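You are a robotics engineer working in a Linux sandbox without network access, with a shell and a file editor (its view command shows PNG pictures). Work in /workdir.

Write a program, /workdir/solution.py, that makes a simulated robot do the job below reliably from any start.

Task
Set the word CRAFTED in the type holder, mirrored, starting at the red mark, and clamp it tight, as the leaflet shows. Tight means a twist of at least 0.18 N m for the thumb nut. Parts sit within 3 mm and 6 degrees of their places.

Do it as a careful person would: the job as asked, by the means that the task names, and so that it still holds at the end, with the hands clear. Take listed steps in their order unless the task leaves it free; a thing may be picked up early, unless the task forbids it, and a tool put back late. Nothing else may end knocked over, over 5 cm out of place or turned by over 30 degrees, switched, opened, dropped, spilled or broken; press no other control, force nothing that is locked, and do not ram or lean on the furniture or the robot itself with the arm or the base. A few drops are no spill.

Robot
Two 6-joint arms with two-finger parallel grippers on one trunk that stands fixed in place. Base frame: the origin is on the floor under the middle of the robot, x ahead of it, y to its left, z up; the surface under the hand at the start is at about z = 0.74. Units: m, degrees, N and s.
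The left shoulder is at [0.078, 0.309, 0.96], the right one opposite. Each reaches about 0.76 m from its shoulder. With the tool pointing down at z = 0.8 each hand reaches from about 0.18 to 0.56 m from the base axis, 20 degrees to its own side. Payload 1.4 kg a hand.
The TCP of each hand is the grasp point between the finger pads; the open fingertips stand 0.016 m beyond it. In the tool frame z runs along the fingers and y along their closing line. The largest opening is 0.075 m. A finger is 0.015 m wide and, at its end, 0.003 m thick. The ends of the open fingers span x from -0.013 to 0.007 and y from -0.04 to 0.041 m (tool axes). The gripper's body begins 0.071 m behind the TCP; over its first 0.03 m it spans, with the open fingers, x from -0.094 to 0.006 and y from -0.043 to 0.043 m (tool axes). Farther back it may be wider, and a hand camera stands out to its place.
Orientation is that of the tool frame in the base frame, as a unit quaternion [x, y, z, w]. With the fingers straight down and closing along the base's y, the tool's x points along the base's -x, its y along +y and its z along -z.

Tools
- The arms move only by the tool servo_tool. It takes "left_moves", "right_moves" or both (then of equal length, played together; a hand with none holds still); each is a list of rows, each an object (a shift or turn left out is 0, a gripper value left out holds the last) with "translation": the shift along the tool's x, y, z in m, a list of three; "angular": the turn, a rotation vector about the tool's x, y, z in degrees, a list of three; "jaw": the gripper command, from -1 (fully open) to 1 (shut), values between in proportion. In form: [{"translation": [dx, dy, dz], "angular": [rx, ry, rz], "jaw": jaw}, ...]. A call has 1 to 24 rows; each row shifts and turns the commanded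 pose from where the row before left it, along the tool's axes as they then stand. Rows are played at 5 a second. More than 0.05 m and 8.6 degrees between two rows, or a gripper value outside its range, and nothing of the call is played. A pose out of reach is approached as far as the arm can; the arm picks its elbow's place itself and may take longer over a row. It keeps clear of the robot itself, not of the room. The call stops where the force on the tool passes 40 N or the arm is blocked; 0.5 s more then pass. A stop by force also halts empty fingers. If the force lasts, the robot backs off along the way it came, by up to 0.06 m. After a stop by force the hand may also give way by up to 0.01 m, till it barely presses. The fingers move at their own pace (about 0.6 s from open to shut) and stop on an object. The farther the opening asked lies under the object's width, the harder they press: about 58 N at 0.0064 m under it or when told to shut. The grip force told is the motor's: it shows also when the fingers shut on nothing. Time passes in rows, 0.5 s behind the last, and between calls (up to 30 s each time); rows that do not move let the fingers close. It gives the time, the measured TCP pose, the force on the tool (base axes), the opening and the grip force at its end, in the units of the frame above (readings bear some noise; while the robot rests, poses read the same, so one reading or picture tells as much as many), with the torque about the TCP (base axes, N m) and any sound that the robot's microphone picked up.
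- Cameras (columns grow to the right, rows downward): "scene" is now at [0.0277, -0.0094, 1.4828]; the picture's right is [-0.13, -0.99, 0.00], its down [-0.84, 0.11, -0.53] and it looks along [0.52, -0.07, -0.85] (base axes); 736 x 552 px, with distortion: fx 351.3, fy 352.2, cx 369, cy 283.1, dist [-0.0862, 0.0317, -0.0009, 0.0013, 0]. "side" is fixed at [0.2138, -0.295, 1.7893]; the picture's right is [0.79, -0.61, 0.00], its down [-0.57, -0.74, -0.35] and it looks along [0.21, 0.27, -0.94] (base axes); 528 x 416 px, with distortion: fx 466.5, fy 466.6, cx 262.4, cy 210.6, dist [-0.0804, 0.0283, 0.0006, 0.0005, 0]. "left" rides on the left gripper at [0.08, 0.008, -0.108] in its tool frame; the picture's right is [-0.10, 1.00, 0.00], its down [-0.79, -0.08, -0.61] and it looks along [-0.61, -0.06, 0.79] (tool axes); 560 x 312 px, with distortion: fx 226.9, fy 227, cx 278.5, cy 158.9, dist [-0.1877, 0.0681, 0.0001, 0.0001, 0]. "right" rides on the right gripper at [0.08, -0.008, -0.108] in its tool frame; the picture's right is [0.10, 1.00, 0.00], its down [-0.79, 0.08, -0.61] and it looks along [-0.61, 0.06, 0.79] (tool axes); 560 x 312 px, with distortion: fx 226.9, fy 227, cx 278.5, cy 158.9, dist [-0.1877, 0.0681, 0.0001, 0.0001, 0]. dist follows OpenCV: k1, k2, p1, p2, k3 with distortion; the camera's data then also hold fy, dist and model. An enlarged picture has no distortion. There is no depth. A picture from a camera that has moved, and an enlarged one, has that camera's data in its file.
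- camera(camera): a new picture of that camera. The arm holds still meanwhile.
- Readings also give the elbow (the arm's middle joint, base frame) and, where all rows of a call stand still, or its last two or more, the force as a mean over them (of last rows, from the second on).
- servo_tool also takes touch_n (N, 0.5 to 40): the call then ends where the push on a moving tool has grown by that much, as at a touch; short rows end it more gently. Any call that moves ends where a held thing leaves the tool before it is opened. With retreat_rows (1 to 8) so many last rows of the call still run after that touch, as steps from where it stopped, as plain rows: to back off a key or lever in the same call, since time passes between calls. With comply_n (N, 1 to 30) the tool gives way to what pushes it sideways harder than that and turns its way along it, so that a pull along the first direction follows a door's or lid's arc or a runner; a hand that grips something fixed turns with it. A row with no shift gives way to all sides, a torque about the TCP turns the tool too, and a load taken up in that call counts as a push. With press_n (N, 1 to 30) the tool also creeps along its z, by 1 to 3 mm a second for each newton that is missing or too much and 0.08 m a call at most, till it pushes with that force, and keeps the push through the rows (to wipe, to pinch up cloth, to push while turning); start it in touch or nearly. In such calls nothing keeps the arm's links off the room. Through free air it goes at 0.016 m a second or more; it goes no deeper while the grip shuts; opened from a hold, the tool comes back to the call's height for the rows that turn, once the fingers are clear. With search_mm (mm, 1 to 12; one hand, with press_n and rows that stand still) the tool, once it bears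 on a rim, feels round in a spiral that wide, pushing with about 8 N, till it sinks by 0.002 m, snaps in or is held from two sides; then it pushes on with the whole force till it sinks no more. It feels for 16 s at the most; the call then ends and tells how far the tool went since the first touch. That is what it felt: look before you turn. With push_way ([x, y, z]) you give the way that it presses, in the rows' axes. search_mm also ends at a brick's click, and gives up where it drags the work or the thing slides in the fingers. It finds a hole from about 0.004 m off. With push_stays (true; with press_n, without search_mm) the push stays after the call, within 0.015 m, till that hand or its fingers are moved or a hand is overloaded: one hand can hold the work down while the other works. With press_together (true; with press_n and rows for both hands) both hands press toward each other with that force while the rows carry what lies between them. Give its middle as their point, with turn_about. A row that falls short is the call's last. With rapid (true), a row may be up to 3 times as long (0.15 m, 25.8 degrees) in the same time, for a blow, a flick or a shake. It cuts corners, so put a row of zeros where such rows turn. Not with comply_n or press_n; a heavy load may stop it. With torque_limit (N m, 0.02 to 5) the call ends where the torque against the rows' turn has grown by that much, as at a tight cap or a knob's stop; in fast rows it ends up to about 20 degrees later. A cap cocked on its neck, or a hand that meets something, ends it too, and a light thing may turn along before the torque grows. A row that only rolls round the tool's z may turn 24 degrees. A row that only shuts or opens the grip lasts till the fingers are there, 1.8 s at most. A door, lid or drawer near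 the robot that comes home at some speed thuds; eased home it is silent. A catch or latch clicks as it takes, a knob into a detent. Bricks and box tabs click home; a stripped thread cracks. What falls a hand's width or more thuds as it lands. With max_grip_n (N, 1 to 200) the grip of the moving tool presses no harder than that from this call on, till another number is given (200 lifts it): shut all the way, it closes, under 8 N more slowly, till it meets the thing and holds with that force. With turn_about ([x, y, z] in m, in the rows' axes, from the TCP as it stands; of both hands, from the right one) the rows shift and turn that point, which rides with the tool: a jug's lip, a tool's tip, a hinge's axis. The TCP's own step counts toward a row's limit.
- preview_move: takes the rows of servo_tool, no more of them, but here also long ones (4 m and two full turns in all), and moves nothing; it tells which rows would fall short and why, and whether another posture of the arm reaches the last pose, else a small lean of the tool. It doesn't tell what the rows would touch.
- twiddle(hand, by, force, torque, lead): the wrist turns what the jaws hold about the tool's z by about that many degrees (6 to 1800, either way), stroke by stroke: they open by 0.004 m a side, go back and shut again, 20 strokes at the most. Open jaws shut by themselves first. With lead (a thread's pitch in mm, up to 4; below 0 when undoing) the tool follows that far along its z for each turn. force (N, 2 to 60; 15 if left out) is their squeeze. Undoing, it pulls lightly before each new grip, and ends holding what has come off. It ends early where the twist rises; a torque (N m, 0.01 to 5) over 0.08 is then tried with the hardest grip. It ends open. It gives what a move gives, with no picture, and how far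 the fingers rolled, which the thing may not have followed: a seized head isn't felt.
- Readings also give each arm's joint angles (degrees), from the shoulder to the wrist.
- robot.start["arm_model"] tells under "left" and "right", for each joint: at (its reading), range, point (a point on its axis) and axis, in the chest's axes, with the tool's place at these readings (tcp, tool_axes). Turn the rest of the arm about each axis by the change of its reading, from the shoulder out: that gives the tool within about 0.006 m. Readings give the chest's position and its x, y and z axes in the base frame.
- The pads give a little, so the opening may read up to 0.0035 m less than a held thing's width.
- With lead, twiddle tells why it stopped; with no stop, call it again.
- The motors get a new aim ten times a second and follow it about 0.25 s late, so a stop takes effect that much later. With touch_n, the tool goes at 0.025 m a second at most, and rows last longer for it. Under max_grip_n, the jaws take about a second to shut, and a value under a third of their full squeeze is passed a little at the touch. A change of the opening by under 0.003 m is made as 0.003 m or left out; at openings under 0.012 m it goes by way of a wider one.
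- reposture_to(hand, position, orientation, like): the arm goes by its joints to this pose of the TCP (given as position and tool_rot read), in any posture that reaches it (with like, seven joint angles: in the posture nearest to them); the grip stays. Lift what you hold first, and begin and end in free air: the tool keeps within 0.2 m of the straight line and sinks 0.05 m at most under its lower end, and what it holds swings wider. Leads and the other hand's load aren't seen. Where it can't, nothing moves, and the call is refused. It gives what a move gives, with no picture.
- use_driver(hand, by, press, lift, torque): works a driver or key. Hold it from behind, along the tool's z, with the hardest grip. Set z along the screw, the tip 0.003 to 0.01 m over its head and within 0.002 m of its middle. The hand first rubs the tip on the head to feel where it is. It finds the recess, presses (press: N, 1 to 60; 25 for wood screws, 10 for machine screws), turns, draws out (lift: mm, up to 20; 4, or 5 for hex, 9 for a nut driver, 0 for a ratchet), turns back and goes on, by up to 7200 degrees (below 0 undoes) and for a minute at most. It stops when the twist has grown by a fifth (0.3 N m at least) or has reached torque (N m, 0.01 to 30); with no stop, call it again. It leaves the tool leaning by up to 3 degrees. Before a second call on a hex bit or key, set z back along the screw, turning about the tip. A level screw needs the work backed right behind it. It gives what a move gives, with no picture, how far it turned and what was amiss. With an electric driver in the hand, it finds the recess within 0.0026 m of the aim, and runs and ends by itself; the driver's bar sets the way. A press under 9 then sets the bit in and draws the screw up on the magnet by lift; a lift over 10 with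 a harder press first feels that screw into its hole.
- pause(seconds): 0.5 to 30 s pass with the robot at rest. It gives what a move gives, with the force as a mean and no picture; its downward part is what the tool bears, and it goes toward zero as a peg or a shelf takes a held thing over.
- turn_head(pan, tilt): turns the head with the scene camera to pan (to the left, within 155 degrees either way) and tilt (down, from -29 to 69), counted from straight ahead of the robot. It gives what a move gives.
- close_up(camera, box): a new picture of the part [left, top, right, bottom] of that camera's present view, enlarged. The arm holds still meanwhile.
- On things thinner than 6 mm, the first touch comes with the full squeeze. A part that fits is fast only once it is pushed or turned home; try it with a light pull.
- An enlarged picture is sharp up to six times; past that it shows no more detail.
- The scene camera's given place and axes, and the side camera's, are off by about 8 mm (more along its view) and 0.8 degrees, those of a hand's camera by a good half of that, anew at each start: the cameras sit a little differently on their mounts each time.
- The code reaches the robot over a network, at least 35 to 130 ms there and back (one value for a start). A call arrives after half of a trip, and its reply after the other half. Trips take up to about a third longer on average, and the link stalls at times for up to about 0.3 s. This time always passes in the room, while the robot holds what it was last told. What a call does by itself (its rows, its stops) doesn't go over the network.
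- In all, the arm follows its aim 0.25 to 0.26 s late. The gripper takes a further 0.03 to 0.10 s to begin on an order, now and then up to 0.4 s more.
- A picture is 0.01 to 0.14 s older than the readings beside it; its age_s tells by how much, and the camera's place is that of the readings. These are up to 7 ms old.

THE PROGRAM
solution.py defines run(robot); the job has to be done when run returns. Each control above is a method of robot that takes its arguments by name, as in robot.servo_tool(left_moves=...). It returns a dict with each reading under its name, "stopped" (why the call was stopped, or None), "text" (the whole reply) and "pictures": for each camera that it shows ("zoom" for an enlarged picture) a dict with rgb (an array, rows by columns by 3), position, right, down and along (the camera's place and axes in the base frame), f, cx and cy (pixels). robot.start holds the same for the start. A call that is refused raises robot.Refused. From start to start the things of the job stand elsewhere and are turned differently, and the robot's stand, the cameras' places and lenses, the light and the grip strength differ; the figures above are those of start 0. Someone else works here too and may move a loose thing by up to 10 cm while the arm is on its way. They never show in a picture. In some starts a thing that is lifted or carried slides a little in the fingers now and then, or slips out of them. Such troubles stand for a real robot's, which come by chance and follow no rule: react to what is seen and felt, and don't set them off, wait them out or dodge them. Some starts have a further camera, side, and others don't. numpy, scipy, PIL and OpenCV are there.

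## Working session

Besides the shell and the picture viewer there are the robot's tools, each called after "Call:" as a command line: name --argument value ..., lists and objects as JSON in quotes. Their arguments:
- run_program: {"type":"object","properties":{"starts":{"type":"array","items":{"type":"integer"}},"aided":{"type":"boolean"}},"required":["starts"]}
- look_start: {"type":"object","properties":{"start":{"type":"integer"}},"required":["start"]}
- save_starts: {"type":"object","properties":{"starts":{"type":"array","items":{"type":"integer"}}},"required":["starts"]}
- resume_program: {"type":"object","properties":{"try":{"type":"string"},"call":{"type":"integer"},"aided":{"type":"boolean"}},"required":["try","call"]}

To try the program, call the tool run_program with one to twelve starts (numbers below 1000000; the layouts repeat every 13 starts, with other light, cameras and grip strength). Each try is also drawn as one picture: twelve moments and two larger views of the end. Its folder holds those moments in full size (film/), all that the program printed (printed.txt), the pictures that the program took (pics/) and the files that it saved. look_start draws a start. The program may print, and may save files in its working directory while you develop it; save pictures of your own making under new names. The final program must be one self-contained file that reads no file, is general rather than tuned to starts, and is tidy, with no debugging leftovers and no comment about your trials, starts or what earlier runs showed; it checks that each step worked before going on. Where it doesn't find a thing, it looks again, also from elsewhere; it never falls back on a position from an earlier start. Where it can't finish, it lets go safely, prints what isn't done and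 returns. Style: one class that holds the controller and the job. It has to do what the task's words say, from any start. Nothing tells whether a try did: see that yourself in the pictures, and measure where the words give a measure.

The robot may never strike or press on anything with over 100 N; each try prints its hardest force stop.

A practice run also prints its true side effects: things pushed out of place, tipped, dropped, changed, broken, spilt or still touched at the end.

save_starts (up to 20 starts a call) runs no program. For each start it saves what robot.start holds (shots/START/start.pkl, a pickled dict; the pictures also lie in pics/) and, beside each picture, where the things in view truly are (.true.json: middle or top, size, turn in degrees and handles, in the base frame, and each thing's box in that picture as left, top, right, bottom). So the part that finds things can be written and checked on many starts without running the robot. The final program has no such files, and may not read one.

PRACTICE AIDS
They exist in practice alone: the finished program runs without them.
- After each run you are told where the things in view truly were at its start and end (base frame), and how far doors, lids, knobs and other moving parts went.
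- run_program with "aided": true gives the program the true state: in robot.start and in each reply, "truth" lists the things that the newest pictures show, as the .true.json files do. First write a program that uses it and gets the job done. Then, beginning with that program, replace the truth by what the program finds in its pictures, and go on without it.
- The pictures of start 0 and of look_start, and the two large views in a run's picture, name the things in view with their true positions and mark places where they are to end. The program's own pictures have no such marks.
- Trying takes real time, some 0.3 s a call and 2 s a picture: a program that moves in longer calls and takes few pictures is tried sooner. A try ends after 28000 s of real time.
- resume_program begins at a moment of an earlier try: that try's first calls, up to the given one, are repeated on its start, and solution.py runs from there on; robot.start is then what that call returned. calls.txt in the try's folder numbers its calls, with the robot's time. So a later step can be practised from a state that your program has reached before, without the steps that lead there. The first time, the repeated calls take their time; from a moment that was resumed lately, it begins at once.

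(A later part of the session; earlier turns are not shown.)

```bash
cd /workdir && cat src/f_survey.py src/g_plan.py
```

```text
    # ------------------------------------------------------------ the survey of the table

    def head_view(self, point, times):
        return self.zoom("scene", self.head, point, times)

    def survey(self):
        """Park the arms and bring the list of things up to date; loose things that look unchanged are not examined again."""
        for arm in self.arms:
            self.park(arm)
        if self.holder is None:
            self.call("turn_head", pan=(0, 15, -15)[self.stalls % 3], tilt=56)
            self.head, self.overview = camera_pose(self.call("camera", camera="scene")["pictures"]["scene"]), None
        view = self.head_view(OVERVIEW, 1.3)
        sight = sight_of(view, lambda point: self.head_view(point, 6))
        changed, self.overview = differences(self.overview, view), view
        self.loose = [item for item in self.loose if not (changed & silhouette(view, item, 2)).any()]
        close = self.find_holder(sight)
        self.find_fixtures(sight)
        if self.plate is None or self.on_holder(self.plate) or (changed & silhouette(view, self.plate, 4)).any():
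            self.find_plate(sight, close)
        if self.plate and not self.on_holder(self.plate):
            self.read_row(close)
        self.read_studs(close)
        self.find_loose(sight)

    def find_fixtures(self, sight):
        """The leaflet, the duster and the boards."""
        view, seen, free = sight.view, sight.materials, sight.table & ~silhouette(sight.view, self.holder, 2)
        self.fixtures, self.boards = [], []
        solid = morph(morph((seen.grey | seen.red) & free & (seen.light > -0.15), cv2.MORPH_CLOSE, 15), cv2.MORPH_OPEN, 17)
        for pixels in blobs(solid, 3000):
            points = on_plane(view, pixels, TABLE)[:, :2]
            right, left = (points[np.argmin(points @ [1, s])] for s in (1, -1))
            along = unit(left - right)
            back = np.array([along[1], -along[0]])
            right, left = (right + along * extreme + back * ((points - right) @ back).min()
                           for extreme in (-0.008, (left - right) @ along + 0.008))
            self.fixtures.append(block("leaflet", [right, left, left + 0.2 * back, right + 0.2 * back], 0.25, 0.1 * back))
            free &= ~silhouette(view, self.fixtures[-1], 1)
        for pixels in blobs(morph(morph(seen.brass & free, cv2.MORPH_CLOSE, 3), cv2.MORPH_OPEN, 9), 1500):
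            cloth = filled(view, pixels, 4) & ~seen.green
            outline = cv2.convexHull(on_plane(view, np.argwhere(cloth)[:, ::-1], TABLE)[:, :2].astype(np.float32))[:, 0]
            self.fixtures.append(block("duster", outline.astype(float), 0.034))
            free &= ~morph(cloth, cv2.MORPH_DILATE, 5)
        for pixels in blobs(morph(morph(seen.wood & free, cv2.MORPH_OPEN, 3), cv2.MORPH_CLOSE, 5), 2000):
            self.boards.append(block("board", oblong(view, pixels, TABLE + BOARD / 2).corners, BOARD))
        self.fixtures += self.boards

    def ground(self, place):
        """The height of the table, the board or the holder at a place."""
        supports = [self.holder, *self.boards, *[self.plate] * self.plate_on]
        return max(TABLE, *(1 - cast(item.form, item.T, [place[0], place[1], 1], -UP[None])[0][0] for item in supports))

    def footing(self, view, point, height):
        """Where a thing rests if a spot at this height over its foot is seen in line with a point."""
        for level in TABLE + np.array([SLOT_FLOOR * MM, PLATE_TOP * MM, HOLDER_TOP * MM, BOARD, 0]):
            place = on_plane(view, project(view, point), level + height) - height * UP
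            if abs(self.ground(place) - level) < 0.002:
                break
        return place

    def on_holder(self, item, margin=0.01):
        x, y, _ = np.abs(apply(inv(self.holder.T), middle_of(item)))
        return x < HOLDER_END * MM + margin and y < 0.03 + margin

    def find_holder(self, sight):
        """Find the holder by its shape and its red mark. Gives a close view of it, whose pose is put right by it."""
        form, mark = holder_shape(), [0.053, -0.028, 0]
        marks = [on_plane(sight.view, pixels.mean(0), TABLE + 0.015) for pixels in blobs(sight.materials.red & sight.table, 20)]
        guesses = [flat([*bar.middle, TABLE], bar.yaw + half) for bar in dark_bars(sight) for half in (0, 180)]
        guesses = [T for T in guesses if any(apart(apply(T, mark), point) < 0.025 for point in marks)]
        if self.holder:
            still = any(apart(apply(self.holder.T, mark), point) < 0.012 for point in marks)
            guesses.insert(0 if still else len(guesses), self.holder.T)
        for T in guesses:
            view = self.head_view(apply(T, [0, 0, 0.015]), 5.5)
            covers = [(item.form, T @ inv(self.holder.T) @ item.T) for item in self.mounted()] if self.holder else ()
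            found = locate(view, form, T, spread_of([0.015, 0.015, 0.0003 if self.holder else 0.015], [0.3, 0.3, 3]), covers, 0.02)
            if found.support > 0.35:
                break
        else:
            self.holder, self.plate, self.plate_on, self.row, self.nuts = None, None, False, [], {}
            setback("the holder is not to be seen")
        level = flat([*found.T[:2, 3], TABLE], yaw_of(found.T))
        view.T = level @ inv(found.T) @ view.T
        if self.holder is None:
            self.head = sight.view.T = view.T
        for part in self.mounted():
            part.T = level @ inv(self.holder.T) @ part.T
        self.holder = thing("holder", form, level, doubt=spread_of([0.0015, 0.0015, 0.0005], [0.15, 0.15, 0.8]))
        sight.close_views.append(view)
        return view

    def find_plate(self, sight, close):
        """Find the plate on its rails or elsewhere on the table, else seated on the holder or lying askew on it."""
        form, self.plate, self.plate_on = plate_shape(), None, False
        for bar in dark_bars(sight):
            if apart(bar.middle, self.holder.T) > 0.04 and not self.plate:
                ground = self.ground(bar.middle)
                T = flat([*bar.middle, ground + RAILS * (ground > TABLE)], wrap(bar.yaw + 90, 180) - 90)
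                view = self.head_view(T[:3, 3], 5.5)
                sight.close_views.append(view)
                found = locate(view, form, T, spread_of([0.01, 0.01, 0.0001], [0.1, 0.1, 3]), (), 0.015)
                if found.support > 0.45:
                    self.plate = thing("plate", form, found.T, doubt=spread_of([0.002, 0.002, 0.003], [2, 2, 1]))
                    self.plate_home = found.T
        if self.plate:
            return
        seat, covers = self.holder.T @ pose([0, 0, PLATE_SEAT * MM]), [(item.form, item.T) for item in self.row]
        seated = fit(close, form, seat, spread_of(0.0003, 0.2), covers, reaches=(3, 2, 2))
        askew = [locate(close, form, nudged(seat, [0, 0, 0.016, 0, 0, np.radians(angle)]), spread_of([0.02, 0.02, 0.002], [3, 3, 4]), (), 0.04)
                 for angle in range(-12, 13, 6) if seated.support < 0.5]
        best = max([seated, *askew], key=lambda found: found.support + 0.1 * (found is seated))
        if best.support > 0.3:
            self.plate_on = best is seated
            self.plate = thing("plate", form, seat if self.plate_on else best.T, doubt=spread_of([0.004, 0.004, 0.006], [5, 3, 1]))

    def read_row(self, view):
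        """The pieces that stand in their places in the slot. A new one counts only if it is pushed well up to the others."""
        holder, known, self.row = self.holder.T, len(self.row), []
        for name in ROW:
            form, T = piece_shape(name), holder @ packed(name)
            if name in GLYPHS:
                match = read_face(view, apply(T, [-0.001, 0, 0]), T[2, 3] + 0.03, 0.004, name)
                if match.name != name or match.score < 0.55 or abs(wrap(match.yaw - yaw_of(holder))) > 15:
                    break
                T = flat([*match.place, T[2, 3]], yaw_of(holder))
            covers = [(self.holder.form, holder), (plate_shape(), holder @ pose([0, 0, PLATE_SEAT * MM]))]
            covers += [(item.form, item.T) for item in self.row[-1:]]
            found = fit(view, form, T, spread_of([0.003, 0.003, 0.0001], [0.3, 0.3, 3]), covers, 0.003 * (name == SPACER))
            x, y, _ = apply(inv(holder @ packed(name)), found.T[:3, 3])
            play = 0.003 if len(self.row) < known or name == SPACER else min(0.0014 + 0.0004 * self.stalls, 0.0026)
            self.note2("row", name, round(found.support, 2), round(x * 1e3, 1), round(y * 1e3, 1))
            if found.support < 0.35 or abs(y) > 0.0013 or abs(x) > play:
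                break
            self.row.append(thing(name, form, holder @ packed(name) @ pose([x, 0, 0])))

    def read_studs(self, view):
        """The nuts that sit on the studs."""
        self.nuts = {}
        for side in (1, -1) * self.plate_on:
            fits = [fit(view, nut_shape(), self.holder.T @ pose([side * STUD_AT * MM, 0, z * MM]), spread_of([0.0002, 0.0002, 0.002], 0.3))
                    for z in (PLATE_TOP, PLATE_TOP + 3, THREAD_START)]
            found = max(fits, key=lambda result: result.support)
            self.note2("stud", side, round(found.support, 2), round((found.T[2, 3] - TABLE) * 1e3, 1))
            if found.support > 0.45 and found.T[2, 3] < TABLE + (THREAD_START + 2) * MM:
                self.nuts[side] = thing("nut", nut_shape(), found.T, doubt=spread_of([0.0002, 0.0002, 0.002], 0.5))

    def unexplained(self, sight):
        """The part of a view where a loose thing may yet be found."""
        view, seen = sight.view, sight.materials
        holder = silhouette(view, self.holder, 2)
        free = sight.table & (~holder | seen.brass | (seen.light > np.median(np.r_[seen.light[holder], 0]) + 0.5))
        for item in [*self.row, *self.nuts.values(), *self.loose, *self.fixtures[:-len(self.boards) or None]]:
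            free &= ~silhouette(view, item, 2)
        if self.plate and not self.plate_on:
            free &= ~silhouette(view, self.plate, 2) | morph(seen.brass, cv2.MORPH_OPEN, 4)
        for x in (-STUD_AT, STUD_AT):
            free &= ~filled(view, project(view, apply(self.holder.T, np.array(box(x - 3, x + 3, -3, 3, HOLDER_TOP, STUD_TOP)) * MM)), 2)
        for arm in self.arms:
            fingers, body = (apply(self.tool(arm), points) for points in hand_points(round(arm.opening / MM)))
            for points in np.split(fingers, 2) + [body] * arm.parked:
                free &= ~filled(view, project(view, points), 6)
        return free

    def find_loose(self, sight):
        """Name the small brass and grey things that aren't known yet."""
        view, seen, free = sight.view, sight.materials, self.unexplained(sight)
        for mask, least, examine in ((seen.brass, 1.1e-4, self.examine_brass), (seen.grey, 0.5e-4, self.examine_grey)):
            for _ in range(25):
                left = blobs(morph(mask & free, cv2.MORPH_OPEN, 2))
                if not left:
                    break
                centre = on_plane(view, left[0].mean(0), TABLE + 0.018)
                if len(left[0]) * (np.linalg.norm(centre - view.T[:3, 3]) / view.f) ** 2 < least:
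                    break
                item = examine(close_view(sight, centre), centre, on_plane(view, left[0], TABLE + 0.018))
                if item and silhouette(view, item, 2)[tuple(left[0].astype(int).T[::-1])].mean() > 0.15:
                    item.sure = item.stance == "upright" and item.support > 0.55 and not self.on_holder(item, 0.03)
                    free &= ~silhouette(view, item, 2)
                else:
                    outline = oblong(view, left[0], TABLE + 0.015).corners
                    item = block("unknown", outline + 0.002 * unit(outline - outline.mean(0) + 1e-4), 0.03)
                    free &= ~filled(view, left[0], 1)
                self.loose.append(item)

    def examine_brass(self, view, centre, points):
        """The letter that stands near centre, or else how a brass piece lies there."""
        level = TABLE + 0.033
        match = read_face(view, read_face(view, centre, level, min(np.abs(points - centre).max(), 0.03)).place, level, 0.008)
        if match.score > 0.52:
            form, foot = piece_shape(match.name), self.footing(view, [*match.place, level], 0.03)
            found = fit(view, form, flat(foot, match.yaw), spread_of([0.002, 0.002, 0.0002], [0.3, 0.3, 5]))
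            if match.score + found.support > 1.22:
                return thing(match.name, form, found.T, support=max(match.score, found.support))
        return self.best_guess(view, centre, [("brass", piece_shape("brass"), stance) for stance in (*LYING, "head")], 0.4)

    def examine_grey(self, view, centre, points):
        nut = self.best_guess(view, centre, kinds_of("nut")[:1], 0.35)
        if nut and nut.support > 0.55:
            return nut
        return self.best_guess(view, centre, kinds_of(SPACER)[:3], nut.support + 0.1 if nut else 0.4) or nut

    def best_guess(self, view, centre, kinds, least, reach=0.008, spread=spread_of([0.003, 0.003, 0.0002], [0.5, 0.5, 8])):
        """Try each kind (name, shape, stance) at all yaws near a point; the best fit, if its support is enough."""
        guesses = []
        for name, form, stance in kinds:
            height = np.ptp(form.corners @ STANCES[stance][2])
            foot = self.footing(view, centre, 0.7 * height)
            for yaw in range(0, 1 if (name, stance) == ("nut", "upright") else 360, 15):
                score, T = best_shift(view, form, resting(form, STANCES[stance], foot, yaw), (), reach)
                T = resting(form, STANCES[stance], self.footing(view, middle_of(thing(name, form, T)), height / 2), yaw)
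                guesses.append((score, thing(name, form, T, stance)))
        best = None
        for _, item in sorted(guesses, key=lambda guess: -guess[0])[:10]:
            found = fit(view, item.form, item.T, spread, reaches=(5, 4, 3, 2, 2) if reach < 0.01 else (10, 8, 6, 5, 4, 3, 2, 2))
            if found.support > least:
                best, least, item.T, item.support = item, found.support, found.T, found.support
        return best

    def inspect(self, item, name):
        """Look at a doubtful thing from close by, to tell whether it is the one named and how it rests."""
        centre = middle_of(item)
        tools = np.array([pose(centre + 0.035 * UP, hand_turn(yaw, tilt)) for yaw in SWIVELS for tilt in (0, 10, 20, 30, 40, 50)])
        tools[:, :3, 3] += 0.02 * tools[:, :3, 0] - 0.02 * tools[:, :3, 2]
        costs = np.array([self.reach_cost(arm, tools) for arm in self.arms]) + self.tightness(tools, 0.075, None)
        costs += np.abs(tools[:, 2, 0]) + np.cos(np.arange(len(tools)) * (1 + self.stalls)) * 0.2 * self.stalls
        a, k = np.unravel_index(costs.argmin(), costs.shape)
        found = None
        if np.isfinite(costs[a, k]):
            self.travel(self.arms[a], self.joints_for(self.arms[a], tools[k]), jaw=-1)
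            view = self.glance(self.arms[a], centre, 2.2)
            found = self.best_guess(view, centre, kinds_of(name), 0.45, 0.016, spread_of([0.006, 0.006, 0.005], [12, 12, 10]))
        if found is None:
            item.name, item.tried = "unknown", item.tried + [name]
            return
        if name in GLYPHS and found.stance == "upright":
            face = apply(found.T, [0, 0, 0.03])
            match = read_face(view, face, face[2], 0.004)
            found = thing(match.name, piece_shape(match.name), found.T @ flat((0, 0, 0), 90 * round((match.yaw - yaw_of(found.T)) / 90)))
        found.sure, found.doubt = True, spread_of([0.0015, 0.0015, 0.0015], 3)
        self.loose = [other for other in self.loose if other is not item] + [found]

    def look_around(self):
        """Look over the table with the hands' cameras, for what the head doesn't show."""
        for arm in self.arms:
            for swing in (-35, -5, 25):
                self.travel(arm, np.array([swing * arm.outward, 20, 75, 55, 0, 0]), jaw=-1)
                ahead = self.tool(arm) @ arm.eye @ [0, 0, 0.2, 1]
                self.find_loose(sight_of(self.glance(arm, ahead[:3], 1.2), lambda point: self.glance(arm, point, 3)))
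            self.park(arm)

    def find(self, name, near):
        """The loose thing of this name that is nearest to a place; doubtful things are inspected until one is sure."""
        for looked_around in (False, True):
            alike = [name] + ["brass"] * (name in GLYPHS) + ["unknown"] + [SPACER, "nut"] * (name not in GLYPHS and looked_around)
            while candidates := [item for item in self.loose if item.name in alike and name not in item.tried]:
                item = min(candidates, key=lambda c: alike.index(c.name) + apart(middle_of(c), near) - self.on_holder(c) / 2)
                if item.sure and item.name in alike[:1] + ["brass"]:
                    return item
                if item.sure:
                    item.tried = item.tried + [name]
                else:
                    self.inspect(item, name)
            if not looked_around:
                self.look_around()
        self.overview = None
        return setback(f"the {name} is not to be seen")

    # ------------------------------------------------------------ planning

    def tightness(self, tools, opening, item):
        """A cost for each of some tool poses that grows as the hand nears other things, and is infinite where it would touch them."""
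        fingers, body = (tools[:, None, :3, 3] + points @ tools[:, :3, :3].transpose(0, 2, 1) for points in hand_points(round(opening / MM)))
        others = self.obstacles(item) + [STAND]
        room = np.minimum(clearance(fingers, others), np.minimum(clearance(body, others), body[..., 2].min(1) - TABLE) - 0.005)
        return np.where(room < 0.001, np.inf, 2 * np.maximum(1 - room / 0.008, 0) ** 2)

    def reach_cost(self, arm, tools):
        nominal = tools.copy()
        nominal[..., :3, 3] -= arm.error[6:9]
        return strain(ik(arm.base, nominal) - arm.error[:6])

    def grip_costs(self, item, swivels, spare, without):
        """What it costs each arm to have its hand on a thing, by swivel and tilt."""
        costs = np.full((len(self.arms), len(SWIVELS), len(TILTS)), np.inf)
        for k in np.flatnonzero(np.isin(SWIVELS, swivels)):
            tools = np.array([grip_on(item, SWIVELS[k], tilt) for tilt in TILTS])
            costs[:, k] = [self.reach_cost(arm, tools) + AWKWARD for arm in self.arms]
            able = np.isfinite(costs[:, k]).any(0)
            costs[:, k, able] += self.tightness(tools[able], width_across(item, tools[0])[1] + 2 * spare, without)
        return costs

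    def crowding(self, item):
        """How little room there is around each spot."""
        others = self.obstacles(item)
        near, far = (clearance(np.array([ring(*spot, TABLE + 0.003, radius, 12) for spot in SPOTS]), others) for radius in (0.02, 0.065))
        return np.where(near < 0.02, np.inf, 1 - far / 0.03)

    def plan(self, item, goal):
        """The next move that brings a thing towards its goal: straight there, or first to a free spot, turned or set upright."""
        swivels = SWIVELS if item.name == "nut" else (0, 180)
        turns = swivels if item.name in ("nut", "plate", SPACER) else (0,)
        ends = self.grip_costs(thing(item.name, item.form, goal), swivels, 0.0, item)
        twins = np.array([np.roll(ends, -int(angle / 15), 1) for angle in turns])
        picks = self.grip_costs(item, (0, 180) if item.name == "plate" else SWIVELS, SPARE, item)
        if item.name != "nut":
            picks += (np.abs(wrap(SWIVELS, 90)) > 0)[:, None] * (2 + np.abs(wrap(SWIVELS, 90)) / 15)[:, None]
        direct = picks + twins
        twin, a, k, j = np.unravel_index(direct.argmin(), direct.shape)
        limit = direct.min() if item.stance == "upright" else np.inf
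        detour = None if item.name == "plate" else self.plan_detour(item, picks, twins.min(0), limit - 2 * self.detours)
        if detour or not np.isfinite(limit):
            return detour
        item.T = item.T @ flat((0, 0, 0), -turns[twin])
        return Record(arm=self.arms[a], grip=inv(item.T) @ grip_on(item, (SWIVELS[k] + turns[twin]) % 360, TILTS[j]), spot=None)

    def plan_detour(self, item, picks, ends, limit):
        """The best move to a free spot, if it and what must follow cost less than limit."""
        efforts = self.efforts + self.crowding(item)[:, None, None]
        then = onward(efforts, ends)
        options = [(picks, TILTS, then)]
        if item.stance != "upright":
            then = np.minimum(then, then.min() + 4)
            then = np.roll(then + np.roll(then, 12, 1), 6 * (item.stance == "front"), 1) / 2
            swing, allowed = min(lean_of(item.T), 98), 20 if item.stance == "front" else 12
            options, rightings = [], np.full_like(picks, np.inf)
            for k, sign in ((0, 1), (12, -1)):
                tilts = np.clip(np.round((TILTS + sign * swing) / 5).astype(int) * 5, -35, 45)
                lean = np.abs(TILTS + sign * swing - tilts)
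                extra = np.full(picks.shape[1:], np.inf)
                extra[k] = np.where(lean > allowed, np.inf, 1.5 * (lean / allowed) ** 2)
                options.append((picks + extra, tilts, then))
                rest = (efforts + then[..., None]).min((1, 2))[:, np.searchsorted(TILTS, tilts)]
                rightings = np.minimum(rightings, extra + rest[:, None])
            options.append((picks, TILTS, onward(efforts, rightings)))
        best = None
        for takes, tilts, then in options:
            a, k, j = np.nonzero(np.isfinite(takes))
            yaw = (k[:, None] + np.arange(len(SWIVELS))) % len(SWIVELS)
            total = takes[a, k, j][:, None, None] + efforts[a[:, None], :, yaw, np.searchsorted(TILTS, tilts[j])[:, None]] + then.T
            for index in np.argsort(total, None)[:1500]:
                n, y, spot = np.unravel_index(index, total.shape)
                if total[n, y, spot] >= limit:
                    break
                grip = inv(item.T) @ grip_on(item, SWIVELS[k[n]], TILTS[j[n]])
                tool = set_down_pose(item.form, inv(grip), SPOTS[spot], SWIVELS[yaw[n, y]], tilts[j[n]])
                cost = total[n, y, spot] + self.tightness(tool[None], width_across(item, item.T @ grip)[1] + 2 * SPARE, item)[0]
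                if cost < limit:
                    best, limit = Record(arm=self.arms[a[n]], grip=grip, spot=tool, cost=cost), cost
        return best

    def plan_strokes(self, nut):
        """The arm, tilt and headings of the widest stroke that turns a nut on its stud."""
        best = None
        for arm in self.arms:
            yaws = heading(nut.T[:3, 3] - arm.base) + np.arange(90, -91, -5)
            for tilt in range(10, 41, 5):
                tools = np.array([self.stroke_pose(nut, yaw, tilt) for yaw in yaws])
                cost = self.reach_cost(arm, tools) + 0.5 * self.tightness(tools, 0.042, nut)
                for run in np.split(np.arange(len(yaws)), np.flatnonzero(np.diff(cost < 1.5)) + 1):
                    merit = len(run) - 0.2 * abs(tilt - 15) - 4 * cost[run].mean()
                    if len(run) > 8 and cost[run[0]] < 1.5 and (best is None or merit > best.merit):
                        best = Record(arm=arm, tilt=tilt, first=yaws[run[0]], last=yaws[run[-1]], merit=merit)
        return best

    def stroke_pose(self, nut, yaw, tilt):
        return grip_pose(nut.T[:3, 3], yaw, tilt, nut.T[2, 3] + 0.004, nut.T[2, 3] + NUT_HEIGHT * MM)
```

```bash
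cd /workdir && cat src/h_hands.py src/z_dev.py; ls exp*
```

```text
    # ------------------------------------------------------------ taking and putting

    def take(self, arm, item, grip):
        """Pick a thing up; grip is the tool's pose in the thing's frame."""
        least, most = width_across(item, item.T @ grip)
        self.travel(arm, self.joints_for(arm, item.T @ grip), jaw=jaw_for(most + 2 * SPARE))
        if not self.look(arm, item, 0.018, self.glance(arm, middle_of(item), 1.5 if item.name == "plate" else 2.4)):
            setback(f"the {item.name} isn't where it was")
        for _ in range(4):
            self.settle(arm, self.joints_for(arm, item.T @ grip))
            if not self.look(arm, item, 0.005, self.glance(arm, middle_of(item), 1.5 if item.name == "plate" else 3.5)):
                setback(f"the {item.name} isn't between the fingers")
            miss = gap(item.T @ grip, self.tool(arm))[:3]
            if abs(miss[2]) < 0.0013 and np.linalg.norm(miss) < 0.002:
                break
        self.set_jaw(arm, 0, max_grip_n=40)
        if not least - 0.004 < arm.opening < most + 0.001:
            setback(f"the grip on the {item.name} is wrong")
        arm.held, arm.hold, arm.hold_known = item, inv(self.tool(arm)) @ item.T, False
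        arm.hold[1, 3] -= (inv(self.tool(arm)) @ [*middle_of(item), 1])[1]
        self.loose = [other for other in self.loose if other is not item]
        self.relax(arm)
        self.move(arm, self.upwards(arm, 0.02, 0.005))
        if arm.opening < least - 0.004:
            setback(f"the {item.name} slipped out")

    def lower(self, arm, depth):
        """Go down by depth and a little more; gives how much of the depth is left, below 0 if nothing bears the hand."""
        start = fk(arm.base, arm.read)[2, 3]
        self.move(arm, self.upwards(arm, -depth - 0.008, 0.003))
        return depth - (start - fk(arm.base, arm.read)[2, 3])

    def let_go(self, arm):
        self.relax(arm)
        self.set_jaw(arm, min(arm.opening + 2 * SPARE, 0.075))
        arm.held = None
        self.move(arm, self.upwards(arm, 0.03, 0.006))

    def set_down(self, arm, tool):
        """Rest the held thing on the table, with the tool at about this pose."""
        self.travel(arm, self.joints_for(arm, tool))
        self.settle(arm, lifted(arm.base, self.joints_for(arm, tool), 0.008))
        if self.lower(arm, 0.008) < -0.005:
            self.lower(arm, 0.0)
        self.let_go(arm)

    def offset(self, arm, place):
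        """The held thing's pose as seen from its place in the holder."""
        return inv(self.holder.T @ place) @ self.tool(arm) @ arm.hold

    def sight_place(self, arm, place):
        """Measure the holder and the held thing in one picture."""
        view = self.glance(arm, (self.tool(arm) @ arm.hold)[:3, 3], 1.3 if arm.held.name == "plate" else 2.0)
        if not self.look_at_held(arm, view):
            setback(f"the {arm.held.name} isn't in the fingers as it should be")
        if not self.look(arm, self.holder, 0.008, view):
            setback("the holder isn't where it was")

    def line_up(self, arm, place, height, tolerance):
        """Hold the thing at a height over its place in the holder, within a tolerance along and across the slot."""
        marks = np.array([(-0.097, 0, 0), (0.097, 0, 0)]) * (arm.held.name == "plate")
        for attempt in range(8):
            self.settle(arm, self.joints_for(arm, shifted(self.holder.T @ place, height * UP) @ inv(arm.hold)), 0.8 * min(tolerance))
            self.sight_place(arm, place)
            miss = (apply(self.offset(arm, place), marks) - marks)[:, :2]
            self.note("line_up", arm.held.name, (miss * 1e3).round(1).tolist() if marks.any() else "", gap(pose(), self.offset(arm, place)))
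            if np.all(np.abs(miss) < np.multiply(tolerance, 1 + 0.12 * attempt)):
                return
        setback(f"the {arm.held.name} doesn't line up")

    def slide(self, arm, by):
        """Lead the held piece along the slot towards the red mark."""
        self.relax(arm)
        tool = self.tool(arm)
        start = self.joints_for(arm, tool) - arm.read
        steps = between(np.zeros(3), self.holder.T[:3, 0] * by - 0.001 * UP, int(by / 0.002) + 1)
        self.move(arm, [self.joints_for(arm, shifted(tool, step)) - start for step in steps])

    def set_piece(self, arm, place):
        """Lower the held piece into the slot beside the last one and slide it up to that."""
        name = arm.held.name
        for _ in range(3):
            if name == SPACER:
                self.line_up(arm, place, 0.033, (0.001, 0.0015))
            self.line_up(arm, place, 0.015, (0.001 if name == SPACER else 0.003, 0.0009))
            left = self.lower(arm, self.offset(arm, place)[2, 3])
            self.note("lowered", left)
            if left < 0.004:
                self.slide(arm, self.packed(name)[0, 3] - place[0, 3] + 0.008)
                return self.let_go(arm)
        setback(f"the {name} doesn't go into the slot")

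    def set_nut(self, arm, place):
        """Put the held nut on its stud. Where it lands on the stud's top, that known height corrects its seen distance."""
        for _ in range(8):
            self.line_up(arm, place, 0.0075, (0.0008, 0.0008))
            self.lower(arm, self.offset(arm, place)[2, 3] - 0.002)
            self.sight_place(arm, place)
            seen = self.offset(arm, place)[:3, 3]
            ray = self.offset(arm, place)[:3, :3] @ (inv(arm.hold) @ arm.eye)[:3, 3]
            height = seen[2] - ray[2] * (seen[:2] @ ray[:2]) / (ray[:2] @ ray[:2])
            self.note("nut lowered", (seen * 1e3).round(1), height)
            if height < 0.0016 and np.linalg.norm(seen[:2]) < 0.0025:
                return self.let_go(arm)
            step = ray / ray[2] * np.clip((STUD_TOP - THREAD_START) * MM - seen[2], -0.002, 0.002)
            arm.hold = arm.hold @ pose(step @ self.offset(arm, place)[:3, :3])
            self.relax(arm)
        setback("the nut doesn't go on its stud")

    def packed(self, name):
        """A piece's pose in the holder when the row is pushed up to the red mark."""
        before = sum(WIDTHS[other] for other in ROW[:ROW.index(name)])
        return pose(np.array([SLOT_END - before - WIDTHS[name] / 2, 0, SLOT_FLOOR]) * MM)

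    def entry(self, name):
        """Where in the holder a piece is lowered: some way from the last one, as far as there is room."""
        edge = apply(inv(self.holder.T), self.row[-1].T[:3, 3])[0] / MM - WIDTHS[self.row[-1].name] / 2 if self.row else SLOT_END
        return pose(np.array([max(edge - 6 - WIDTHS[name] / 2, (edge - SLOT_END) / 2), 0, SLOT_FLOOR]) * MM)

    def advance(self, item, place, finish):
        """Make one move with a thing: to its place in the holder, where finish sets it, or else to a free spot."""
        move = self.plan(item, self.holder.T @ place)
        if move is None:
            setback(f"no hand can get at the {item.name}")
        arm = move.arm
        self.note("advance", item.name, item.stance, arm.name, "direct" if move.spot is None else move.spot[:2, 3].round(2), self.joints_for(arm, item.T @ move.grip).round().tolist())
        self.take(arm, item, move.grip)
        self.detours = self.detours + 1 if move.spot is not None else 0
        if move.spot is not None:
            return self.set_down(arm, move.spot)
        self.travel(arm, self.joints_for(arm, self.holder.T @ place @ inv(arm.hold)))
        if item.name != "plate":
            self.look_at_held(arm, self.glance(arm, self.tool(arm)[:3, 3], 3.5))
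        self.sight_place(arm, place)
        finish(arm, place)


import pickle, time, sys
np.set_printoptions(precision=2, suppress=True, linewidth=200)


def overlay(view, parts, covers=()):
    im = view.rgb[:, :, ::-1].astype(np.uint8).copy()
    for k, (form, T) in enumerate(parts):
        idx = visible_edges(view, form, T, covers)
        for p in project(view, apply(T, form.points[idx]))[::2]:
            cv2.circle(im, (int(p[0] * 16), int(p[1] * 16)), 8, [(255, 0, 255), (0, 255, 255), (255, 255, 0)][k % 3], -1, cv2.LINE_AA, 4)
    return im


class Dev(Typesetter):
    count = 0
    calls = 0
    loud = False
    truth = []

    def note(self, *a):
        out = []
        for v in a:
            if isinstance(v, np.ndarray) and v.shape == (6,):
                v = np.r_[v[:3] * 1e3, np.degrees(v[3:])].round(1)
            out.append(round(v, 4) if isinstance(v, float) else v)
        print(f"[{self.calls} t{self.reply['t']:.0f}]", *out)

    def call(self, control, **k):
        self.calls += 1
        r = super().call(control, **k)
        if r.get("truth"):
            self.truth = r["truth"]
        if r.get("stopped"):
            self.note("STOP", control, r["stopped"])
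        if "sound" in r.get("text", "") or "heard" in r.get("text", ""):
            self.note("SOUND", [l for l in r["text"].split("\n") if "sound" in l or "heard" in l])
        return r

    def snap(self, tag, view, parts, covers=()):
        self.count += 1
        cv2.imwrite(f"v{self.calls:04d}_{tag}.jpg", overlay(view, parts, covers), [cv2.IMWRITE_JPEG_QUALITY, 90])

    def true_of(self, item):
        m = middle_of(item)
        c = [t for t in self.truth if "board" not in t["name"] and "centre" in t]
        return min(c, key=lambda t: np.linalg.norm(m - t["centre"])) if c else None

    def look(self, arm, item, reach, view):
        before, tool = item.T, self.tool(arm)
        r = super().look(arm, item, reach, view)
        view.T = self.tool(arm) @ arm.eye
        if self.loud or not r: self.note("look", arm.name[0], item.name, "ok" if r else "FAIL", "item", gap(before, item.T), "tool", gap(tool, self.tool(arm)))
        self.snap("look_" + item.name, view, [(self.assembly() if item is self.holder else item.form, item.T)], self.covers(arm, item))
        return r

    def look_at_held(self, arm, view):
        tool, item = self.tool(arm), arm.held
        before = arm.hold
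        r = super().look_at_held(arm, view)
        if self.loud or not r or np.linalg.norm(gap(before, arm.hold)[:3]) > 0.002: self.note("held", item.name, "ok" if r else "FAIL", gap(before, arm.hold))
        self.snap("held_" + item.name, view, [(item.form, tool @ arm.hold)], self.covers(arm, item))
        return r

    def dump(self, name="state.pkl"):
        pickle.dump({k: v for k, v in self.__dict__.items() if k not in ("robot", "reply", "truth")}, open(name, "wb"))

    @classmethod
    def load(cls, robot, path, calls=0):
        J = cls.__new__(cls)
        J.__dict__.update(pickle.load(open("/workdir/runs/" + path, "rb")))
        J.robot, J.reply = robot, robot.start
        for k, v in Typesetter(Record(start=pickle.load(open("/workdir/shots/0/start.pkl", "rb")))).__dict__.items():
            J.__dict__.setdefault(k, v)
        if "t" not in J.reply:
            J.call("pause", seconds=0.5)
        return J

    def resync(self):
        for arm in self.arms:
            p, r = self.reply[arm.name + "_position"], self.reply[arm.name + "_tool_rot"]
            arm.aim = self.reading(arm.name); arm.goal = ik(arm.base, arm.aim); arm.way = np.zeros(6); arm.lag = LAG_ON.copy(); arm.slack = np.zeros(6)
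            self.call("reposture_to", hand=arm.name, position=p, orientation=r)

    def tell(self, tag, arm):
        r = self.reply
        lines = [l for l in r["text"].split("\n") if not l.startswith(("left_", "right_", "chest", "head", "t:", "truth")) and "allow a turn" not in l]
        self.note(tag, (self.tool(arm)[:3, 3] * 1e3).round(1), r[arm.name + "_ft_force"], r[arm.name + "_torque"], arm.opening, arm.read.round(1).tolist(), " | ".join(lines)[:420])

    def peek(self, names, tag="peek", point=None):
        v = self.head_view(self.holder.T[:3, 3] if point is None else point, 5.5)
        self.snap(tag, v, [])
        self.note([(t["name"], t["centre"], t.get("yaw"), t.get("tilt")) for t in self.truth if any(n in t["name"] for n in names) and apart(t["centre"], self.holder.T) < 0.15])

    def follow(self, arm, path, jaw=None, **options):
        before = arm.read
        r = super().follow(arm, path, jaw, **options)
        with open("moves.pkl", "ab") as f:
            pickle.dump(dict(arm=arm.name, before=before, path=np.array(path), way=arm.way, lag=arm.lag, read=arm.read, held=arm.held and arm.held.name,
                             by=sys._getframe(2).f_code.co_name), f)
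        return r
exp.py
```

```bash
cd /workdir && cat exp.py; echo ------; cat t_survey.py; echo ------; cat t_plan.py; echo -----; cat dev.py mont.py tru.py t1.py; ls runs; cat runs/020_start0/printed.txt | tail -60
```

```text
def run(robot):
    J = Dev.load(robot, "019_start0/near.pkl")
    J.loud = False
    nut = J.nuts[1]
    S = J.plan_strokes(nut); arm = S.arm; J.note(S.tilt, S.first, S.last)
    at = lambda yaw: J.joints_for(arm, J.stroke_pose(nut, yaw, S.tilt))
    def tr():
        return [t["yaw"] for t in J.truth if t["name"] in ("thumb nut", "type holder") and apart(t["centre"], nut.T) < 0.11]
    mid = (S.first + S.last) / 2
    for grip, way in ((15, -1), (25, -1), (40, -1), (200, -1), (200, 1), (200, -1)):
        J.follow(arm, [at(y) for y in np.linspace(heading(-J.tool(arm)[:3, 0]), mid - way * 30, 24)[1:]], jaw=jaw_for(0.042))
        J.settle(arm, at(mid - way * 30))
        v = J.glance(arm, nut.T[:3, 3], 2.0); J.look(arm, J.holder, 0.005, v); J.look(arm, nut, 0.004, v)
        J.set_jaw(arm, 0, max_grip_n=grip)
        out = [J.reply[arm.name + "_gripper_force"], arm.opening]
        for y in mid - way * 30 + way * np.arange(0, 45, 3):
            J.follow(arm, [at(y + way * d) for d in (1.5, 3)])
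            out.append(f"{wrap(heading(-J.reading(arm.name)[:3, 0]) - heading(-arm.aim[:3, 0])):.1f}/{J.reply[arm.name + '_torque'][2]}/{tr()[1]:.0f}")
        J.note(grip, way, *out, tr())
        J.relax(arm); J.set_jaw(arm, 0.042)
        J.note(tr())
------
from dev import *
class Fake:
    def __init__(s,st):
        s.start=pickle.load(open(f'shots/{st}/start.pkl','rb')); s.log=pickle.load(open(f'runs/007_start{st}/log.pkl','rb')); s.n=0
        s.start['pictures']['scene']=s.log[0]['pic']
    def turn_head(s,**k): return {}
    def camera(s,camera): return {'pictures':{'scene':s.log[0]['pic']}}
    def close_up(s,camera,box):
        s.n+=1
        if box[2]-box[0]>300: return {'pictures':{'zoom':s.log[1]['pic']}}
        p=s.log[0]['pic'];K=np.array([[p['f'],0,p['cx']],[0,p['fy'],p['cy']],[0,0,1]])
        c=cv2.undistortPoints(np.array([[[(box[0]+box[2])/2,(box[1]+box[3])/2]]]),K,p['dist'])[0,0]; f=p['f']*736/(box[2]-box[0])*0.97
        cx,cy=368-f*c[0],276-f*c[1]; im=np.zeros((552,736,3),np.uint8)
        for l in s.log[1:]:
            q=l['pic'];k=f/q['f'];M=np.array([[k,0,cx-k*q['cx']],[0,k,cy-k*q['cy']]])
            w=cv2.warpAffine(q['rgb'],M,(736,552),flags=cv2.INTER_CUBIC);m=cv2.erode(cv2.warpAffine(np.ones((552,736),np.uint8),M,(736,552)),np.ones((7,7)))>0
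            im[m]=w[m]
        return {'pictures':{'zoom':dict(rgb=im,f=f,cx=cx,cy=cy)}}
if __name__=='__main__':
  from tru import things
  ims=[]
  for st in map(int,sys.argv[1:]):
    r=Fake(st);J=Typesetter(r);J.note2=lambda *a:None;J.park=lambda a:(setattr(a,'read',np.array([40*a.outward,-5,105,73,0,0])),setattr(a,'parked',True));t0=time.time();J.survey()
    tr=things(st)+[t for l in r.log for t in l['truth']]
    h=[t for t in tr if t['name']=='type holder'][0];off=np.array(h['centre'][:2])-J.holder.T[:2,3]
    out=[]
    for it in [J.holder,J.plate]+J.loose:
        m=middle_of(it);m[:2]+=off;t=min([t for t in tr if 'board' not in t['name']],key=lambda t:apart(m,t['centre']))
        d=(m-t['centre'])*1e3;nm=t['name'].split()[-1]
        ok=nm.lower()==it.name.lower()
        out.append(f"{it.name}{'' if ok else '!'+nm}({d[0]:.0f},{d[1]:.0f},{d[2]:.0f}"+(f",y{wrap(yaw_of(it.T)-t['yaw'],180 if it.name=='spacer' else 360):.0f}" if it.name not in('nut','brass','unknown') else '')+(f",{it.stance},t{t['tilt']},{heading(it.T[:3,2]):.0f}/{t['yaw']}" if it.stance!='upright' else '')+(f",s{it.support:.2f}" if it.support else '')+")")
    print(st,r.n,round(time.time()-t0,1),(off*1e3).round(),[f.name[0] for f in J.fixtures],' '.join(out))
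    v=J.overview;im=v.rgb[:,:,::-1].astype(np.uint8).copy()
    for it in J.obstacles(): cv2.polylines(im,[cv2.convexHull(project(v,apply(it.T,it.form.corners)).astype(np.int32))],True,(255,0,255))
    ims.append(im[130:400])
  grid(ims[:8],2,'pics/m.png')
------
from dev import *
from tru import things
from t_survey import Fake
def world(st):
    r=Fake(st);J=Typesetter(r);J.note2=lambda *a:None;J.park=lambda a:(setattr(a,'read',np.array([40*a.outward,-5,105,73,0,0])),setattr(a,'parked',True));J.survey();J.note=lambda *a:None
    return J
def show(J,item,place,out):
    for step in range(4):
        t0=time.time();m=J.plan(item,J.holder.T@place)
        if m is None: out.append(f'{item.name}:NONE');return
        T=item.T@m.grip; q=J.joints_for(m.arm,T); tilt=np.degrees(np.arcsin(-T[2,0]))
        sw=wrap(heading(-T[:3,0])-bearing(item))
        if m.spot is None:
            q2=J.joints_for(m.arm,J.holder.T@place@m.grip)
            out.append(f"{item.name}:{m.arm.name[0]}t{tilt:.0f}e{q[2]:.0f}/{q2[2]:.0f}");break
        out.append(f"{item.name}{'' if item.stance=='upright' else '_'+item.stance}>{m.arm.name[0]}s{sw:.0f}t{tilt:.0f}/{np.degrees(np.arcsin(-m.spot[2,0])):.0f}e{q[2]:.0f}c{m.cost:.0f}")
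        T=m.spot@inv(m.grip)
        if lean_of(T)<30:
            item.T=flat([*T[:2,3],TABLE],yaw_of(T));item.stance='upright'
        else: item.T=T
    J.loose=[o for o in J.loose if o is not item]
if __name__=='__main__':
  for st in map(int,sys.argv[1:]):
    J=world(st);out=[];t0=time.time()
    for name in ROW:
        c=[i for i in J.loose if i.name==name] or [i for i in J.loose if i.name=='brass']
        it=c[0];it.name=name;it.form=piece_shape(name)
        show(J,it,J.entry(name),out)
        J.row.append(thing(name,piece_shape(name),J.holder.T@J.packed(name)))
    show(J,J.plate,pose([0,0,0.025]),out); J.plate.T=J.holder.T@pose([0,0,0.02])
    for side,nut in zip((-1,1),[i for i in J.loose if i.name=='nut']):
        place=pose([side*STUD_AT*MM,0,0.0315]);show(J,nut,place,out)
        nut.T=J.holder.T@pose([side*STUD_AT*MM,0,0.024]);J.nuts[side]=nut
        s=J.plan_strokes(nut);out.append(s and f"[{s.arm.name[0]} t{s.tilt} {s.first-s.last:.0f}]" or '[NONE]')
    print(st,round(time.time()-t0),' '.join(out))
-----
import sys,pickle,glob,json,time
exec(compile(''.join(open(f).read() for f in sorted(glob.glob('/workdir/src/[a-y]_*.py'))),'/workdir/all.py','exec'))
open('/workdir/all.py','w').write(''.join(open(f).read() for f in sorted(glob.glob('/workdir/src/[a-y]_*.py'))))
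from plot import grid,plot
np.set_printoptions(precision=4,suppress=True,linewidth=170)
def draw(view,parts,T,covers=(),im=None,col=(255,0,255),z=1):
    if im is None: im=cv2.resize(view.rgb[:,:,::-1].astype(np.uint8),None,fx=z,fy=z,interpolation=cv2.INTER_CUBIC).copy()
    for form,place in parts:
        idx=visible_edges(view,form,T@place,covers)
        for p in project(view,apply(T@place,form.points[idx])):
            cv2.circle(im,(int(((p[0]+.5)*z-.5)*16),int(((p[1]+.5)*z-.5)*16)),10,col,-1,cv2.LINE_AA,4)
    return im
def shapefit(make,par,groups,iters=4,reach=3):
    """groups: list of dict(views,T,covers,prior,spread,kw)"""
    from scipy.spatial import cKDTree
    keys=list(par)
    for it in range(iters):
        A=np.eye(len(keys))*0.5;bb=np.zeros(len(keys))
        for g in groups:
            kw=g.get('kw',{})
            form=make(**par,**kw)
            kws=g.get('kws',[kw]*len(g['views']))
            r=refine([(v,[(make(**par,**k),np.eye(4))]) for v,k in zip(g['views'],kws)],g['T'],g['T'],g['spread'],g.get('covers',()),reaches=(4,3,2,2)); g['T']=T=r.T; g['support']=r.support
            Js=[];o=[];w=[]
            for view,kw in zip(g['views'],kws):
                form=make(**par,**kw)
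                D=[]
                for k in keys:
                    f2=make(**{**par,k:par[k]+0.01},**kw)
                    d,i=cKDTree(np.c_[f2.points,np.abs(f2.tangents)*1e-4]).query(np.c_[form.points,np.abs(form.tangents)*1e-4])
                    dd=(f2.points[i]-form.points)/0.01; dd[d>5e-5]=0; D.append(dd)
                D=np.array(D)
                idx=visible_edges(view,form,T,g.get('covers',()))
                if not len(idx): continue
                world,pix,nor=edge_pixels(view,T,form.points[idx],form.tangents[idx])
                off,cl=edge_offsets(view,pix,nor,reach)
                depth=apply(inv(view.T),world)[:,2:]
                pull=np.c_[nor*view.f,-((pix-view.centre)*nor).sum(1)]/depth@view.T[:3,:3].T
                Js.append(np.c_[pull,np.cross(world-T[:3,3],pull),np.einsum('kni,ni->nk',D[:,idx]@T[:3,:3].T,pull)]);o.append(off);w.append(cl/(1+(off/(0.4*reach))**2))
            J=np.concatenate(Js);o=np.concatenate(o);w=np.concatenate(w)
            H=J.T@(J*w[:,None]);gv=J.T@(w*o); Hp=np.linalg.inv(H[:6,:6]+np.linalg.inv(g['spread']))
            A+=H[6:,6:]-H[6:,:6]@Hp@H[:6,6:]; bb+=gv[6:]-H[6:,:6]@Hp@gv[:6]
        d=np.linalg.solve(A,bb)
        par={k:par[k]+d[i] for i,k in enumerate(keys)}
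    print({k:(round(float(par[k]),2),round(float(np.sqrt(np.linalg.inv(A)[i,i])),2)) for i,k in enumerate(keys)},[round(g['support'],2) for g in groups])
    return par

def tool(l,h): return pose(l['read'][h+'_position'],Rotation.from_quat(l['read'][h+'_tool_rot']).as_matrix())
import sys
from PIL import Image, ImageDraw
def mont(files,out,cols=2,scale=1.0,label=True):
    ims=[Image.open(f).convert('RGB') for f in files]
    ims=[im.resize((int(im.width*scale),int(im.height*scale)),Image.LANCZOS) if scale!=1 else im for im in ims]
    W=max(i.width for i in ims);H=max(i.height for i in ims)
    rows=(len(ims)+cols-1)//cols
    m=Image.new('RGB',(W*cols,H*rows))
    for j,im in enumerate(ims):
        if label: ImageDraw.Draw(im).text((3,3),files[j].split('/')[-1],fill=(255,0,255))
        m.paste(im,((j%cols)*W,(j//cols)*H))
    m.save(out)
if __name__=='__main__':
    mont(sys.argv[4:],sys.argv[1],int(sys.argv[2]),float(sys.argv[3]))
import json,glob,pickle
def things(i):
    th={}
    for f in sorted(glob.glob(f'/workdir/shots/{i}/pics/*.true.json')):
        for t in json.load(open(f))['things']:
            k=(t['name'],tuple(t['centre']))
            if k not in th: th[k]=t
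    return [t for k,t in sorted(th.items())]
if __name__=='__main__':
  for i in range(7,13):
    d=pickle.load(open(f'shots/{i}/start.pkl','rb'))
    print('---',i,list(d['pictures']))
    print('; '.join(f"{t['name'].replace('brass letter ','')} {t['centre']} y{t.get('yaw')} t{t.get('tilt')}" for t in things(i) if 'duster' not in t['name']))
from dev import *
np.set_printoptions(precision=2)
def moves(p):
    f=open(p,'rb');out=[]
    while True:
        try: out.append(pickle.load(f))
        except EOFError: return out
if __name__=='__main__':
  for m in moves('runs/014_start0/moves.pkl'):
    if m['by']=='settle':
        q=m['path'][-1]; print(q.round(1), 'lag used',m['lag'],'true',m['lag']+APPROACH*(q-m['read']))
002_start2
003_start2
004_start2
005_start2
006_start0
006_start1
006_start7
007_start0
007_start10
007_start11
007_start12
007_start3
007_start5
007_start6
007_start7
007_start8
007_start9
008_start0
009_start0
010_start0
011_start0
013_start0
014_start0
015_start0
016_start0
017_start0
018_start0
019_start0
020_start0
[623 t1273] 15 108.4446 -71.5554
[642 t1299] 15 -1 16.1 0.0247 0.9/0.19/152 1.0/0.21/150 1.5/0.27/147 2.0/0.33/146 1.5/0.25/146 1.7/0.23/146 1.6/0.18/146 1.6/0.16/146 1.2/0.16/146 1.2/0.1/146 1.0/0.11/146 1.5/0.17/146 1.9/0.24/146 2.5/0.3/146 2.1/0.22/146 [-95.0, 146.0]
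[644 t1301] [-95.0, 146.0]
[663 t1328] 25 -1 22.0 0.0248 1.5/0.13/146 1.6/0.17/146 2.3/0.25/146 2.6/0.34/146 2.8/0.37/144 2.6/0.32/144 2.7/0.31/144 2.4/0.32/144 2.5/0.23/144 1.9/0.1/144 1.5/0.12/144 1.7/0.18/144 2.0/0.2/144 2.3/0.21/144 2.5/0.29/144 [-95.0, 144.0]
[665 t1330] [-95.0, 144.0]
[684 t1356] 40 -1 34.3 0.0247 1.1/0.15/144 0.9/0.15/144 1.5/0.26/144 2.3/0.37/144 2.7/0.37/143 2.8/0.45/141 3.2/0.43/140 2.8/0.4/140 2.5/0.33/140 2.4/0.3/140 2.2/0.24/140 1.6/0.15/140 1.2/0.09/140 1.8/0.22/140 2.6/0.32/140 [-95.0, 140.0]
[686 t1358] [-95.0, 140.0]
[705 t1384] 200 -1 58.4 0.0247 2.6/0.4/140 2.1/0.28/140 1.6/0.18/140 2.0/0.24/140 3.0/0.46/140 3.6/0.53/139 4.0/0.63/137 4.6/0.68/135 5.1/0.72/134 5.2/0.76/133 4.7/0.65/132 4.1/0.55/132 3.5/0.48/132 3.0/0.36/132 2.6/0.26/132 [-95.0, 132.0]
[707 t1386] [-95.0, 132.0]
[726 t1411] 200 1 58.5 0.0246 -1.5/-0.22/132 -1.0/-0.22/132 -1.4/-0.3/132 -2.6/-0.45/132 -3.7/-0.7/132 -3.9/-0.65/135 -3.5/-0.53/138 -2.8/-0.42/142 -2.4/-0.29/145 -2.0/-0.24/149 -1.4/-0.18/152 -1.3/-0.15/155 -1.2/-0.1/159 -1.0/-0.08/162 -1.1/-0.12/165 [-95.0, 165.0]
[728 t1413] [-95.0, 165.0]
[747 t1439] 200 -1 58.2 0.0247 0.9/0.12/163 1.0/0.11/160 1.0/0.17/157 1.3/0.15/154 1.6/0.21/151 2.0/0.28/149 2.3/0.34/146 2.6/0.41/143 3.4/0.48/141 3.6/0.52/139 3.3/0.43/139 2.7/0.35/139 2.0/0.25/139 1.8/0.21/139 2.5/0.33/139 [-95.0, 139.0]
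[749 t1441] [-95.0, 139.0]
```

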